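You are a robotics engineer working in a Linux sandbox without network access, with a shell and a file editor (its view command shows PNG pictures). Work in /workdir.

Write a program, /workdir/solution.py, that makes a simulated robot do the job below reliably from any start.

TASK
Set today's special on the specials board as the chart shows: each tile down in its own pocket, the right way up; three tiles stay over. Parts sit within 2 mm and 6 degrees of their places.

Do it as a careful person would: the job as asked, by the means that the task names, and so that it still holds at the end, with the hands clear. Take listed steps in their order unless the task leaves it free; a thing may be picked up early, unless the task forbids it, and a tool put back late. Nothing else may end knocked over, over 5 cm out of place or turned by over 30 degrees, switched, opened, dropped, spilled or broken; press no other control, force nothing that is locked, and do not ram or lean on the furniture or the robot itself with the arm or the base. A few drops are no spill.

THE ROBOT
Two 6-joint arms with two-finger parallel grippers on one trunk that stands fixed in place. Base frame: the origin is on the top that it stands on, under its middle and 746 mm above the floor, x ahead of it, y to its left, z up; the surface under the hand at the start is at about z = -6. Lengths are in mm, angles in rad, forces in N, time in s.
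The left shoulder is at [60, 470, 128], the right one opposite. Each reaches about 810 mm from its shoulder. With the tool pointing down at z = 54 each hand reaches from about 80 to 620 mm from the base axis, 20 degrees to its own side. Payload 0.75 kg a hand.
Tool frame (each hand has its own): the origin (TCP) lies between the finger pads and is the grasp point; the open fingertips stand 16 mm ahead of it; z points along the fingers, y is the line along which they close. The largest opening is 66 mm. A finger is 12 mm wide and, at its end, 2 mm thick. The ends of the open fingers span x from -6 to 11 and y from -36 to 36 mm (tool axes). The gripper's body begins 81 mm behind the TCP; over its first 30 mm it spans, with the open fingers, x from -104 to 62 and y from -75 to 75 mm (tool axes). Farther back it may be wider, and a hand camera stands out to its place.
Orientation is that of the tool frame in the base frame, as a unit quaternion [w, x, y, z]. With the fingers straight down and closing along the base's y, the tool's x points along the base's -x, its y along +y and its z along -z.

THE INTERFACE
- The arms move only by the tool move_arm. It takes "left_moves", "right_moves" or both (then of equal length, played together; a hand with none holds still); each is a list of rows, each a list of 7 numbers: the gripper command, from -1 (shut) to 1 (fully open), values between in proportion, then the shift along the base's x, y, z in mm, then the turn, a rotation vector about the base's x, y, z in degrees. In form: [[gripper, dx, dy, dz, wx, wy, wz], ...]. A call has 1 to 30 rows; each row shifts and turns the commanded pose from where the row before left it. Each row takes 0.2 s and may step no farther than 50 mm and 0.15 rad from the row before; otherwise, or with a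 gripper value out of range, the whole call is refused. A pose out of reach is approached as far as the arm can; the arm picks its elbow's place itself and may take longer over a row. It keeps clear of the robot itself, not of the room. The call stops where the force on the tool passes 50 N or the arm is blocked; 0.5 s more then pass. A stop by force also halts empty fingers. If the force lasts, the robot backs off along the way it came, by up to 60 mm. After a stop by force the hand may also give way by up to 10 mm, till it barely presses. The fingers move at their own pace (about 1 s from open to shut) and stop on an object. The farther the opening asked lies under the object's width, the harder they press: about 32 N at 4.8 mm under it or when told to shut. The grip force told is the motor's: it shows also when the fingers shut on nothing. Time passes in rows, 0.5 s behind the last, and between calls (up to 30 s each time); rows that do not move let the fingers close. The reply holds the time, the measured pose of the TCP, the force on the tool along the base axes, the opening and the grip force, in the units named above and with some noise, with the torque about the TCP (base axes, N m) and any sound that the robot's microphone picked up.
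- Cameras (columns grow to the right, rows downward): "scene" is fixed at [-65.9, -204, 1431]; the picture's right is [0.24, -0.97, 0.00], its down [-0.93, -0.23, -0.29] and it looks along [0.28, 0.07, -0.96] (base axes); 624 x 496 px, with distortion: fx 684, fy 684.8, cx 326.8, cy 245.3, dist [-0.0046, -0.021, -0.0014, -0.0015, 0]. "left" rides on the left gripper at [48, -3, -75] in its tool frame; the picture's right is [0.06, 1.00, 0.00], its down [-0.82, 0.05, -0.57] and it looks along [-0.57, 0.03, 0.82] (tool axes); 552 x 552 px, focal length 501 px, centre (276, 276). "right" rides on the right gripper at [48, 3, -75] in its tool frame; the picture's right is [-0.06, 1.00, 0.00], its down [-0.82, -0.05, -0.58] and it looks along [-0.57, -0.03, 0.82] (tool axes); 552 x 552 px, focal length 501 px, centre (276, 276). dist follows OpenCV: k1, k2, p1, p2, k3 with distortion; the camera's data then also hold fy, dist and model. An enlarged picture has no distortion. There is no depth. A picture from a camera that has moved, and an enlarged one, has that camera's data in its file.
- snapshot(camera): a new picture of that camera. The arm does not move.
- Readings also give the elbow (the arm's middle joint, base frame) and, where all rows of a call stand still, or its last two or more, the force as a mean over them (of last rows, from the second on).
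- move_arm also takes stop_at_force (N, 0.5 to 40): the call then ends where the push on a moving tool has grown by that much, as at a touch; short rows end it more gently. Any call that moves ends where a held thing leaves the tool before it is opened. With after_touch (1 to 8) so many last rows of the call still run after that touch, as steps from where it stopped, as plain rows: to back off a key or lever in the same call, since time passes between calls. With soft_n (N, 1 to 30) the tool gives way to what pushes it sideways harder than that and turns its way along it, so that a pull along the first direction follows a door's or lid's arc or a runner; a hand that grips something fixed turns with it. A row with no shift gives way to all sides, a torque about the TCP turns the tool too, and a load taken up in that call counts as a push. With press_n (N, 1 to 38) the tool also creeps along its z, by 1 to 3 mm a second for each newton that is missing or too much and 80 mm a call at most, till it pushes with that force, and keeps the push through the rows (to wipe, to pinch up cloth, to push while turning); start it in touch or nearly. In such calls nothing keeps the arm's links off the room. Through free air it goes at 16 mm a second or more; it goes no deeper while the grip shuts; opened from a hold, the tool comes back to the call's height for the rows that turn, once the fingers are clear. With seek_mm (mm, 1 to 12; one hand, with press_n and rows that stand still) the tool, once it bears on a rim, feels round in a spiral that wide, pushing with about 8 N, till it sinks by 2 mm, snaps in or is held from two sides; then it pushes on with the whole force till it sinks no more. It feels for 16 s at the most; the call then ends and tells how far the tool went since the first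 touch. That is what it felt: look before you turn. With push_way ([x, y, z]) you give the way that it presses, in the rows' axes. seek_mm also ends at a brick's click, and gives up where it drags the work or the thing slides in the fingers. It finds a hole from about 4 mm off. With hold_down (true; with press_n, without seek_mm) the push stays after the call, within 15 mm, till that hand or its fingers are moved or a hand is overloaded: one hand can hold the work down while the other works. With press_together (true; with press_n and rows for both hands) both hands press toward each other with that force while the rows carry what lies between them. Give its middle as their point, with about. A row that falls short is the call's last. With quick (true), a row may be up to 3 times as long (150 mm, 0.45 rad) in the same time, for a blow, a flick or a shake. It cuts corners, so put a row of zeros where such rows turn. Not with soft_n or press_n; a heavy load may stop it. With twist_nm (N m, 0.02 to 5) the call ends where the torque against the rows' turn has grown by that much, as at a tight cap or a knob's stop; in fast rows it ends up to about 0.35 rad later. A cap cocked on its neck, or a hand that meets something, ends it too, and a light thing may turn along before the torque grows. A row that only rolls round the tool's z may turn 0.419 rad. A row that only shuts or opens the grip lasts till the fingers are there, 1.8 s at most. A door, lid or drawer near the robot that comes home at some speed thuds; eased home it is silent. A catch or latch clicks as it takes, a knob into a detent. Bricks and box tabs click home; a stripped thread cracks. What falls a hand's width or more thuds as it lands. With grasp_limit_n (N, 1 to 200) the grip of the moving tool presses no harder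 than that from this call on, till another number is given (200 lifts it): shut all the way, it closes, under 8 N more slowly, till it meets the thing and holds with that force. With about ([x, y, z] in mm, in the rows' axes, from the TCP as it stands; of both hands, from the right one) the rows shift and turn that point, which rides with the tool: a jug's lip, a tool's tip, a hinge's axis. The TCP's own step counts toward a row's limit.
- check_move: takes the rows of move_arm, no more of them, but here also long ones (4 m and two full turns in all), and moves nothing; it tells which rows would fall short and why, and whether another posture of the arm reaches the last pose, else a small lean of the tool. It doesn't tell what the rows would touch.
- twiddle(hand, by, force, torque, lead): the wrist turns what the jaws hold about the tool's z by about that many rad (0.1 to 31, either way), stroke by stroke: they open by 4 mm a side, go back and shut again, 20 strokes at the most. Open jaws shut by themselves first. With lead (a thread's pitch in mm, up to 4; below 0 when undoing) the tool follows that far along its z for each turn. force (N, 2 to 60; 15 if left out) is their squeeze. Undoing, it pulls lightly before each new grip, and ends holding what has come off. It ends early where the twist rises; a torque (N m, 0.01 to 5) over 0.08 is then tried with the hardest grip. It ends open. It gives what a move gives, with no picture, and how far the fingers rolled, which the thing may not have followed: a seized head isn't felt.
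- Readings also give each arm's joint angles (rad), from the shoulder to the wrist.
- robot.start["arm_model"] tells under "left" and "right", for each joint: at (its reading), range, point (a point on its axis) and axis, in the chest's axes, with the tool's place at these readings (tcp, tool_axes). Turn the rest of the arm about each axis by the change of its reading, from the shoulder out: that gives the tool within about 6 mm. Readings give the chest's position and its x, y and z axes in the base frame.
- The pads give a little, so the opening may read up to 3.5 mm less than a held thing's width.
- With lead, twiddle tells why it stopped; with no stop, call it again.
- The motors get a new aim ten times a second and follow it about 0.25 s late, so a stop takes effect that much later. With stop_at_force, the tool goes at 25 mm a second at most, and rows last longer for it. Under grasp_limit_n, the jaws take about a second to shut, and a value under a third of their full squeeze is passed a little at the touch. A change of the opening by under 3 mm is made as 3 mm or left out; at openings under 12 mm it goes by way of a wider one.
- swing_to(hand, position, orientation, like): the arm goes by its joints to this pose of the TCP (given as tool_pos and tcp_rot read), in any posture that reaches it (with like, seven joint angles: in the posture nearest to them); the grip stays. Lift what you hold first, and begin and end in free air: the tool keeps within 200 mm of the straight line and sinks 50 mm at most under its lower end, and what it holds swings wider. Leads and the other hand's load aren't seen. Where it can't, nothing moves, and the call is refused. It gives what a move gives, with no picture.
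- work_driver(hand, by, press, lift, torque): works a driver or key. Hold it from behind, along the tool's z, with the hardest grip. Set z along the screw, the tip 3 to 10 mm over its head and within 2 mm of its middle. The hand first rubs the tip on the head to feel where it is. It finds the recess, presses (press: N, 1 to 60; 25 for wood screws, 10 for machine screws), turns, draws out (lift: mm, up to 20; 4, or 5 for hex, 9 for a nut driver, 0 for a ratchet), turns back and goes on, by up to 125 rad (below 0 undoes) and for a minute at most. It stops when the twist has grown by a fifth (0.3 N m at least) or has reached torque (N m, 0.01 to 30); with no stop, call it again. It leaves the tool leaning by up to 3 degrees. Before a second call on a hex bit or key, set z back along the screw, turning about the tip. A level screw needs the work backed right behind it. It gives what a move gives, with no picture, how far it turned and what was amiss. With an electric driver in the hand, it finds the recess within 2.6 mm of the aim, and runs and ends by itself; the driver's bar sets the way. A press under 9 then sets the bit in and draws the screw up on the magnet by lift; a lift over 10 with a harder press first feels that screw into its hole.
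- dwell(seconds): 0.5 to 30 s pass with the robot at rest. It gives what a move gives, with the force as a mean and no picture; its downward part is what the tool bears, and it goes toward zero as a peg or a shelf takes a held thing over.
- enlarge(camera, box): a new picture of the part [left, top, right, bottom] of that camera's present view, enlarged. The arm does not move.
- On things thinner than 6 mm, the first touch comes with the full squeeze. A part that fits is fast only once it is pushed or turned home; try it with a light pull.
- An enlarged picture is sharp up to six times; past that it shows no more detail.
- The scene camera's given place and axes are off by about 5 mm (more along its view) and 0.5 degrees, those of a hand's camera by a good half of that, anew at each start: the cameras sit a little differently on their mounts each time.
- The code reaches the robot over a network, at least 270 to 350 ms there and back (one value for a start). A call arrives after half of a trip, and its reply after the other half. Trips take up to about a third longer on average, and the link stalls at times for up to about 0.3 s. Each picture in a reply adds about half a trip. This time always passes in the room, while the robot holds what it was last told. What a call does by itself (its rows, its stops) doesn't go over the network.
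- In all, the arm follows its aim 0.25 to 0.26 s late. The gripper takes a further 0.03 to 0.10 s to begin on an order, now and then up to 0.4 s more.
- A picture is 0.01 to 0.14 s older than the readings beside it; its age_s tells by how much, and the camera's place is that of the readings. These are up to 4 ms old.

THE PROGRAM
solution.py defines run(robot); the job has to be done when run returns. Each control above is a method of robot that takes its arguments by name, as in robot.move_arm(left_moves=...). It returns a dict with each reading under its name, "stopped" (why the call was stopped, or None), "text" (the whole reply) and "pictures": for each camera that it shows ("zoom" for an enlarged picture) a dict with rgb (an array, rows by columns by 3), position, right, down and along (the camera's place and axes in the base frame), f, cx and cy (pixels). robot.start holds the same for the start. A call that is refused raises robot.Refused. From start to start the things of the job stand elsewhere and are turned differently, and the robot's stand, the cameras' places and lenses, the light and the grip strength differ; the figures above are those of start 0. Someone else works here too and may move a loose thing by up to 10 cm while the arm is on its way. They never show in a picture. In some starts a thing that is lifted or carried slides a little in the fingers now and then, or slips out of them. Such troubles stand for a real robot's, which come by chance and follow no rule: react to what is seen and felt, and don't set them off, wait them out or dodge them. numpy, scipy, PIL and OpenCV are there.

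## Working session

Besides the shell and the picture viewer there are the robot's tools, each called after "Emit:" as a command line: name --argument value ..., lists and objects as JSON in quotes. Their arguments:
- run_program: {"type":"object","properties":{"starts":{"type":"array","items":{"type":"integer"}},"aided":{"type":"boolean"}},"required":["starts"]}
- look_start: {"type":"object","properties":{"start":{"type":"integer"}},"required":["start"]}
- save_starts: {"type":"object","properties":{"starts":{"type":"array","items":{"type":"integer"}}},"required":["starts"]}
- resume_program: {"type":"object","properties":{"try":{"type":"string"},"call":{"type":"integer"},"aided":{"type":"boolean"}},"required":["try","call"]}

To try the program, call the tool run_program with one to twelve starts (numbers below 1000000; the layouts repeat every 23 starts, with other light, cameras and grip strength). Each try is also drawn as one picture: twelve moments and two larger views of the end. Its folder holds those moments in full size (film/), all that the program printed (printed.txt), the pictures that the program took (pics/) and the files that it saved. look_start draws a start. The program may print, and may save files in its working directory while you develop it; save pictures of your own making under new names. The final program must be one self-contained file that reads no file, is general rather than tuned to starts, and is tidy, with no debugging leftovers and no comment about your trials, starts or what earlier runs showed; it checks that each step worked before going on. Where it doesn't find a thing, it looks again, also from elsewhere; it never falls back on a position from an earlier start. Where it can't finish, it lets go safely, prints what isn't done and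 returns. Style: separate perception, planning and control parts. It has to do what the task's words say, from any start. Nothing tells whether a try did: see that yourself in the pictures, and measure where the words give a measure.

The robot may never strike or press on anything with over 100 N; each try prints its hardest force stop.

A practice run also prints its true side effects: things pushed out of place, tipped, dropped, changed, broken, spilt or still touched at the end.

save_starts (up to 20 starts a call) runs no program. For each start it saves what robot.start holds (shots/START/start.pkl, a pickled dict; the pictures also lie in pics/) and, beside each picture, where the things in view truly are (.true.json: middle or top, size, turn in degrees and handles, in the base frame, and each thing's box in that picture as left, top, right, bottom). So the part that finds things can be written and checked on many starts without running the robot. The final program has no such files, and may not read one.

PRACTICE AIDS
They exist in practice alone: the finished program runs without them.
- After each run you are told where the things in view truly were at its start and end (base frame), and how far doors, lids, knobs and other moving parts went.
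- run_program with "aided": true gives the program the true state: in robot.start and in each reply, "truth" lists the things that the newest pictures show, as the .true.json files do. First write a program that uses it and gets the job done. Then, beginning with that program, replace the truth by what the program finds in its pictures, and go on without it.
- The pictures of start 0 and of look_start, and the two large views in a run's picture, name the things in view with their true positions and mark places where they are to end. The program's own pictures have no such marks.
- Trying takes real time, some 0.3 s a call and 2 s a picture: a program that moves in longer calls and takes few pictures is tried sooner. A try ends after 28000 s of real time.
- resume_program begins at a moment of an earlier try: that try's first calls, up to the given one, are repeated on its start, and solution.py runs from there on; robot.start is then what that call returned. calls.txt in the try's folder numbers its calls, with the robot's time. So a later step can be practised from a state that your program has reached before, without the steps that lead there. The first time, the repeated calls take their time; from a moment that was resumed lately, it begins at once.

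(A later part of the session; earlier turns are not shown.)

```bash
cd /workdir && sed -n '/^class Job/,$p' solution.py | tail -170
```

```text
            for _ in range(3):
                board = self.try_seat(cell, board)
                if board is None:
                    break
                if is_down(self.held_pose, self.world.seat(cell, board)):
                    return
                self.arm.lift(POCKET_DEPTH + 2)
        raise Mishap("a tile doesn't go into its pocket")

    def set_aside(self, cell):
        """Puts the held tile on the table, to be taken anew by either arm, and returns it."""
        hold = inverse(self.held.frame)
        place = self.planner.resting_place(self.arm.model, hold, cell, self.grip)
        if place is None:
            raise Mishap("there is no room to put a tile down")
        self.carry_over(place)
        self.arm.settle(self.tool_for(place, TILE[1] + 4), 3.0)
        height = self.arm.lower(self.tool_for(place, -1.0), 6.0)
        self.check_grip()
        if height > TILE[2] / 2:
            self.world.loose.append(Tile(None, place, False))
            raise Mishap("something lies where a tile was to be put down")
        self.let_go()
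        return self.world.loose[-1]

    def let_go(self):
        if self.held and self.arm.holding:
            self.world.loose.append(Tile(self.held.glyph, come_to_rest(self.held_pose), False))
        self.held = None
        self.arm.set_opening(min(max(self.arm.gap, TILE[1]) + 2 * FINGER_ROOM, OPEN))

    def check_seat(self, cell):
        """Looks closely whether the cell's tile is down in its pocket, if need be twice."""
        self.world.seated.discard(cell)
        models = [self.arm.model, *self.arms] if self.arm else None
        square = tool_turn(heading_of(self.world.board) + np.pi / 2, -0.15)
        for liked in (self.arm and self.arm.tool[:3, :3], square):
            picture = self.look(self.world.seat(cell)[:3, 3], CLOSE_VIEW - 20, models, liked)
            seen = self.world.note(picture)
            board = self.world.board_in(picture, self.world.board, 3.0) if picture else None
            if board is None:
                self.find_board_again()
                continue
            self.world.board = flat_pose([*board[:2, 3], self.world.board[2, 3]], heading_of(board))
            for tile in seen:
                if tile.exact and self.world.is_seated(tile, cell, board):
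                    self.world.forget(tile)
                    self.world.seated.add(cell)
                    return True
        return False

    # ---- the whole job

    def move_tile(self, tile, cell):
        """Takes a tile to its pocket, by way of the table where it needs another grip or hand."""
        for _ in range(4):
            self.take(tile, cell)
            self.sight_held()
            if self.can_seat(cell):
                break
            self.hand_overs[cell] += 1
            tile = self.set_aside(cell)
        else:
            raise Mishap("no grip takes a tile to its pocket")
        self.insert(cell)
        self.let_go()
        if not self.check_seat(cell):
            raise Mishap("a tile doesn't lie in its pocket")

    def turn_over(self, tile):
        """Tips an overturned tile onto its next side, or takes it to where there is room to."""
        self.take(tile, None)
        tile = self.set_aside(None)
        del self.grips_tried[None, self.arm.model, self.grip]
        picture = self.look(top_of(tile.frame)[:3, 3], CLOSE_VIEW + 50, [self.arm.model])
        self.sight_tile(picture, tile)
        if not any(distance(other.frame, tile.frame) < 60 for other in self.world.loose):
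            raise Mishap("a tile isn't where it was put")

    def recover(self, cell, glyph, count):
        """Empties the hand, then looks around it till so many tiles with the glyph are known."""
        if self.arm is None:
            return
        self.arm.pause()
        if self.held and self.arm.holding:
            self.set_aside(cell)
        else:
            self.let_go()
        x, y = self.arm.tool[:2, 3]
        self.search([(x + dx, y + dy, roll) for dx, dy, roll in AROUND],
                    lambda: self.world.overturned or self.world.count(glyph) >= count)

    def next_move(self):
        if self.world.overturned:
            return self.world.overturned[-1], None
        return self.planner.next_move(self.failures, self.arm and self.arm.model)

    def inspect(self):
        """Checks the finished board from above, and from close by where that leaves a doubt."""
        picture = self.zoom(apply(self.world.board, rectangle(150, 150)))
        shown = self.world.cells_shown_set(picture) if picture else set()
        for cell in sorted(self.world.seated - shown):
            self.check_seat(cell)

    def attempt(self, step, *arguments):
        """Runs a step and tells whether it worked; too many mishaps end the job."""
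        try:
            step(*arguments)
        except TROUBLES:
            self.mishaps += 1
            if self.mishaps > MOST_MISHAPS:
                raise
            return False
        return True

    def insist(self, step):
        """Runs a step, and once more if it didn't work."""
        if not self.attempt(step):
            step()

    def clear_view(self):
        for model in (*self.arms, None):
            self.use(model)

    def make_move(self, tile, cell):
        count = self.world.count(tile.glyph)
        step = (self.move_tile, tile, cell) if cell else (self.turn_over, tile)
        if not self.attempt(*step):
            self.failures[cell] += 1
            while not self.attempt(self.recover, cell, tile.glyph, count):
                pass

    def work(self):
        for step in (self.clear_view, self.find_board, self.find_chart, self.survey):
            self.insist(step)
        for _ in range(MOST_MOVES):
            if not self.next_move():
                self.insist(self.search_everywhere)
            self.make_move(*self.next_move())
            while not self.world.open_cells:
                if self.attempt(self.inspect) and not self.world.open_cells:
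                    return
        raise Mishap("the moves lead nowhere")

    def empty_hand(self):
        """Sets a tile that is still held on whatever lies under it."""
        if self.held and self.arm.holding:
            height = tile_corners(self.held_pose)[:, 2].min() - self.world.table
            with suppress(Mishap):
                self.arm.lower(shifted(self.arm.tool, -UP * height), 3.0)
            self.let_go()

    def withdraw(self):
        self.use(None)


def run(robot):
    job = Job(robot)
    for step in (job.work, job.empty_hand, job.withdraw):
        try:
            step()
        except TROUBLES as trouble:
            print(f"Stopped: {trouble}.")
    if job.world.chart is None:
        print("Not done: no tile is set.")
    elif job.world.open_cells:
        names = [f"row {row + 1} pocket {column + 1}" for row, column in job.world.open_cells]
        print(f"Not done: {', '.join(names)}.")
    else:
        print("The board is set as the chart shows.")
```

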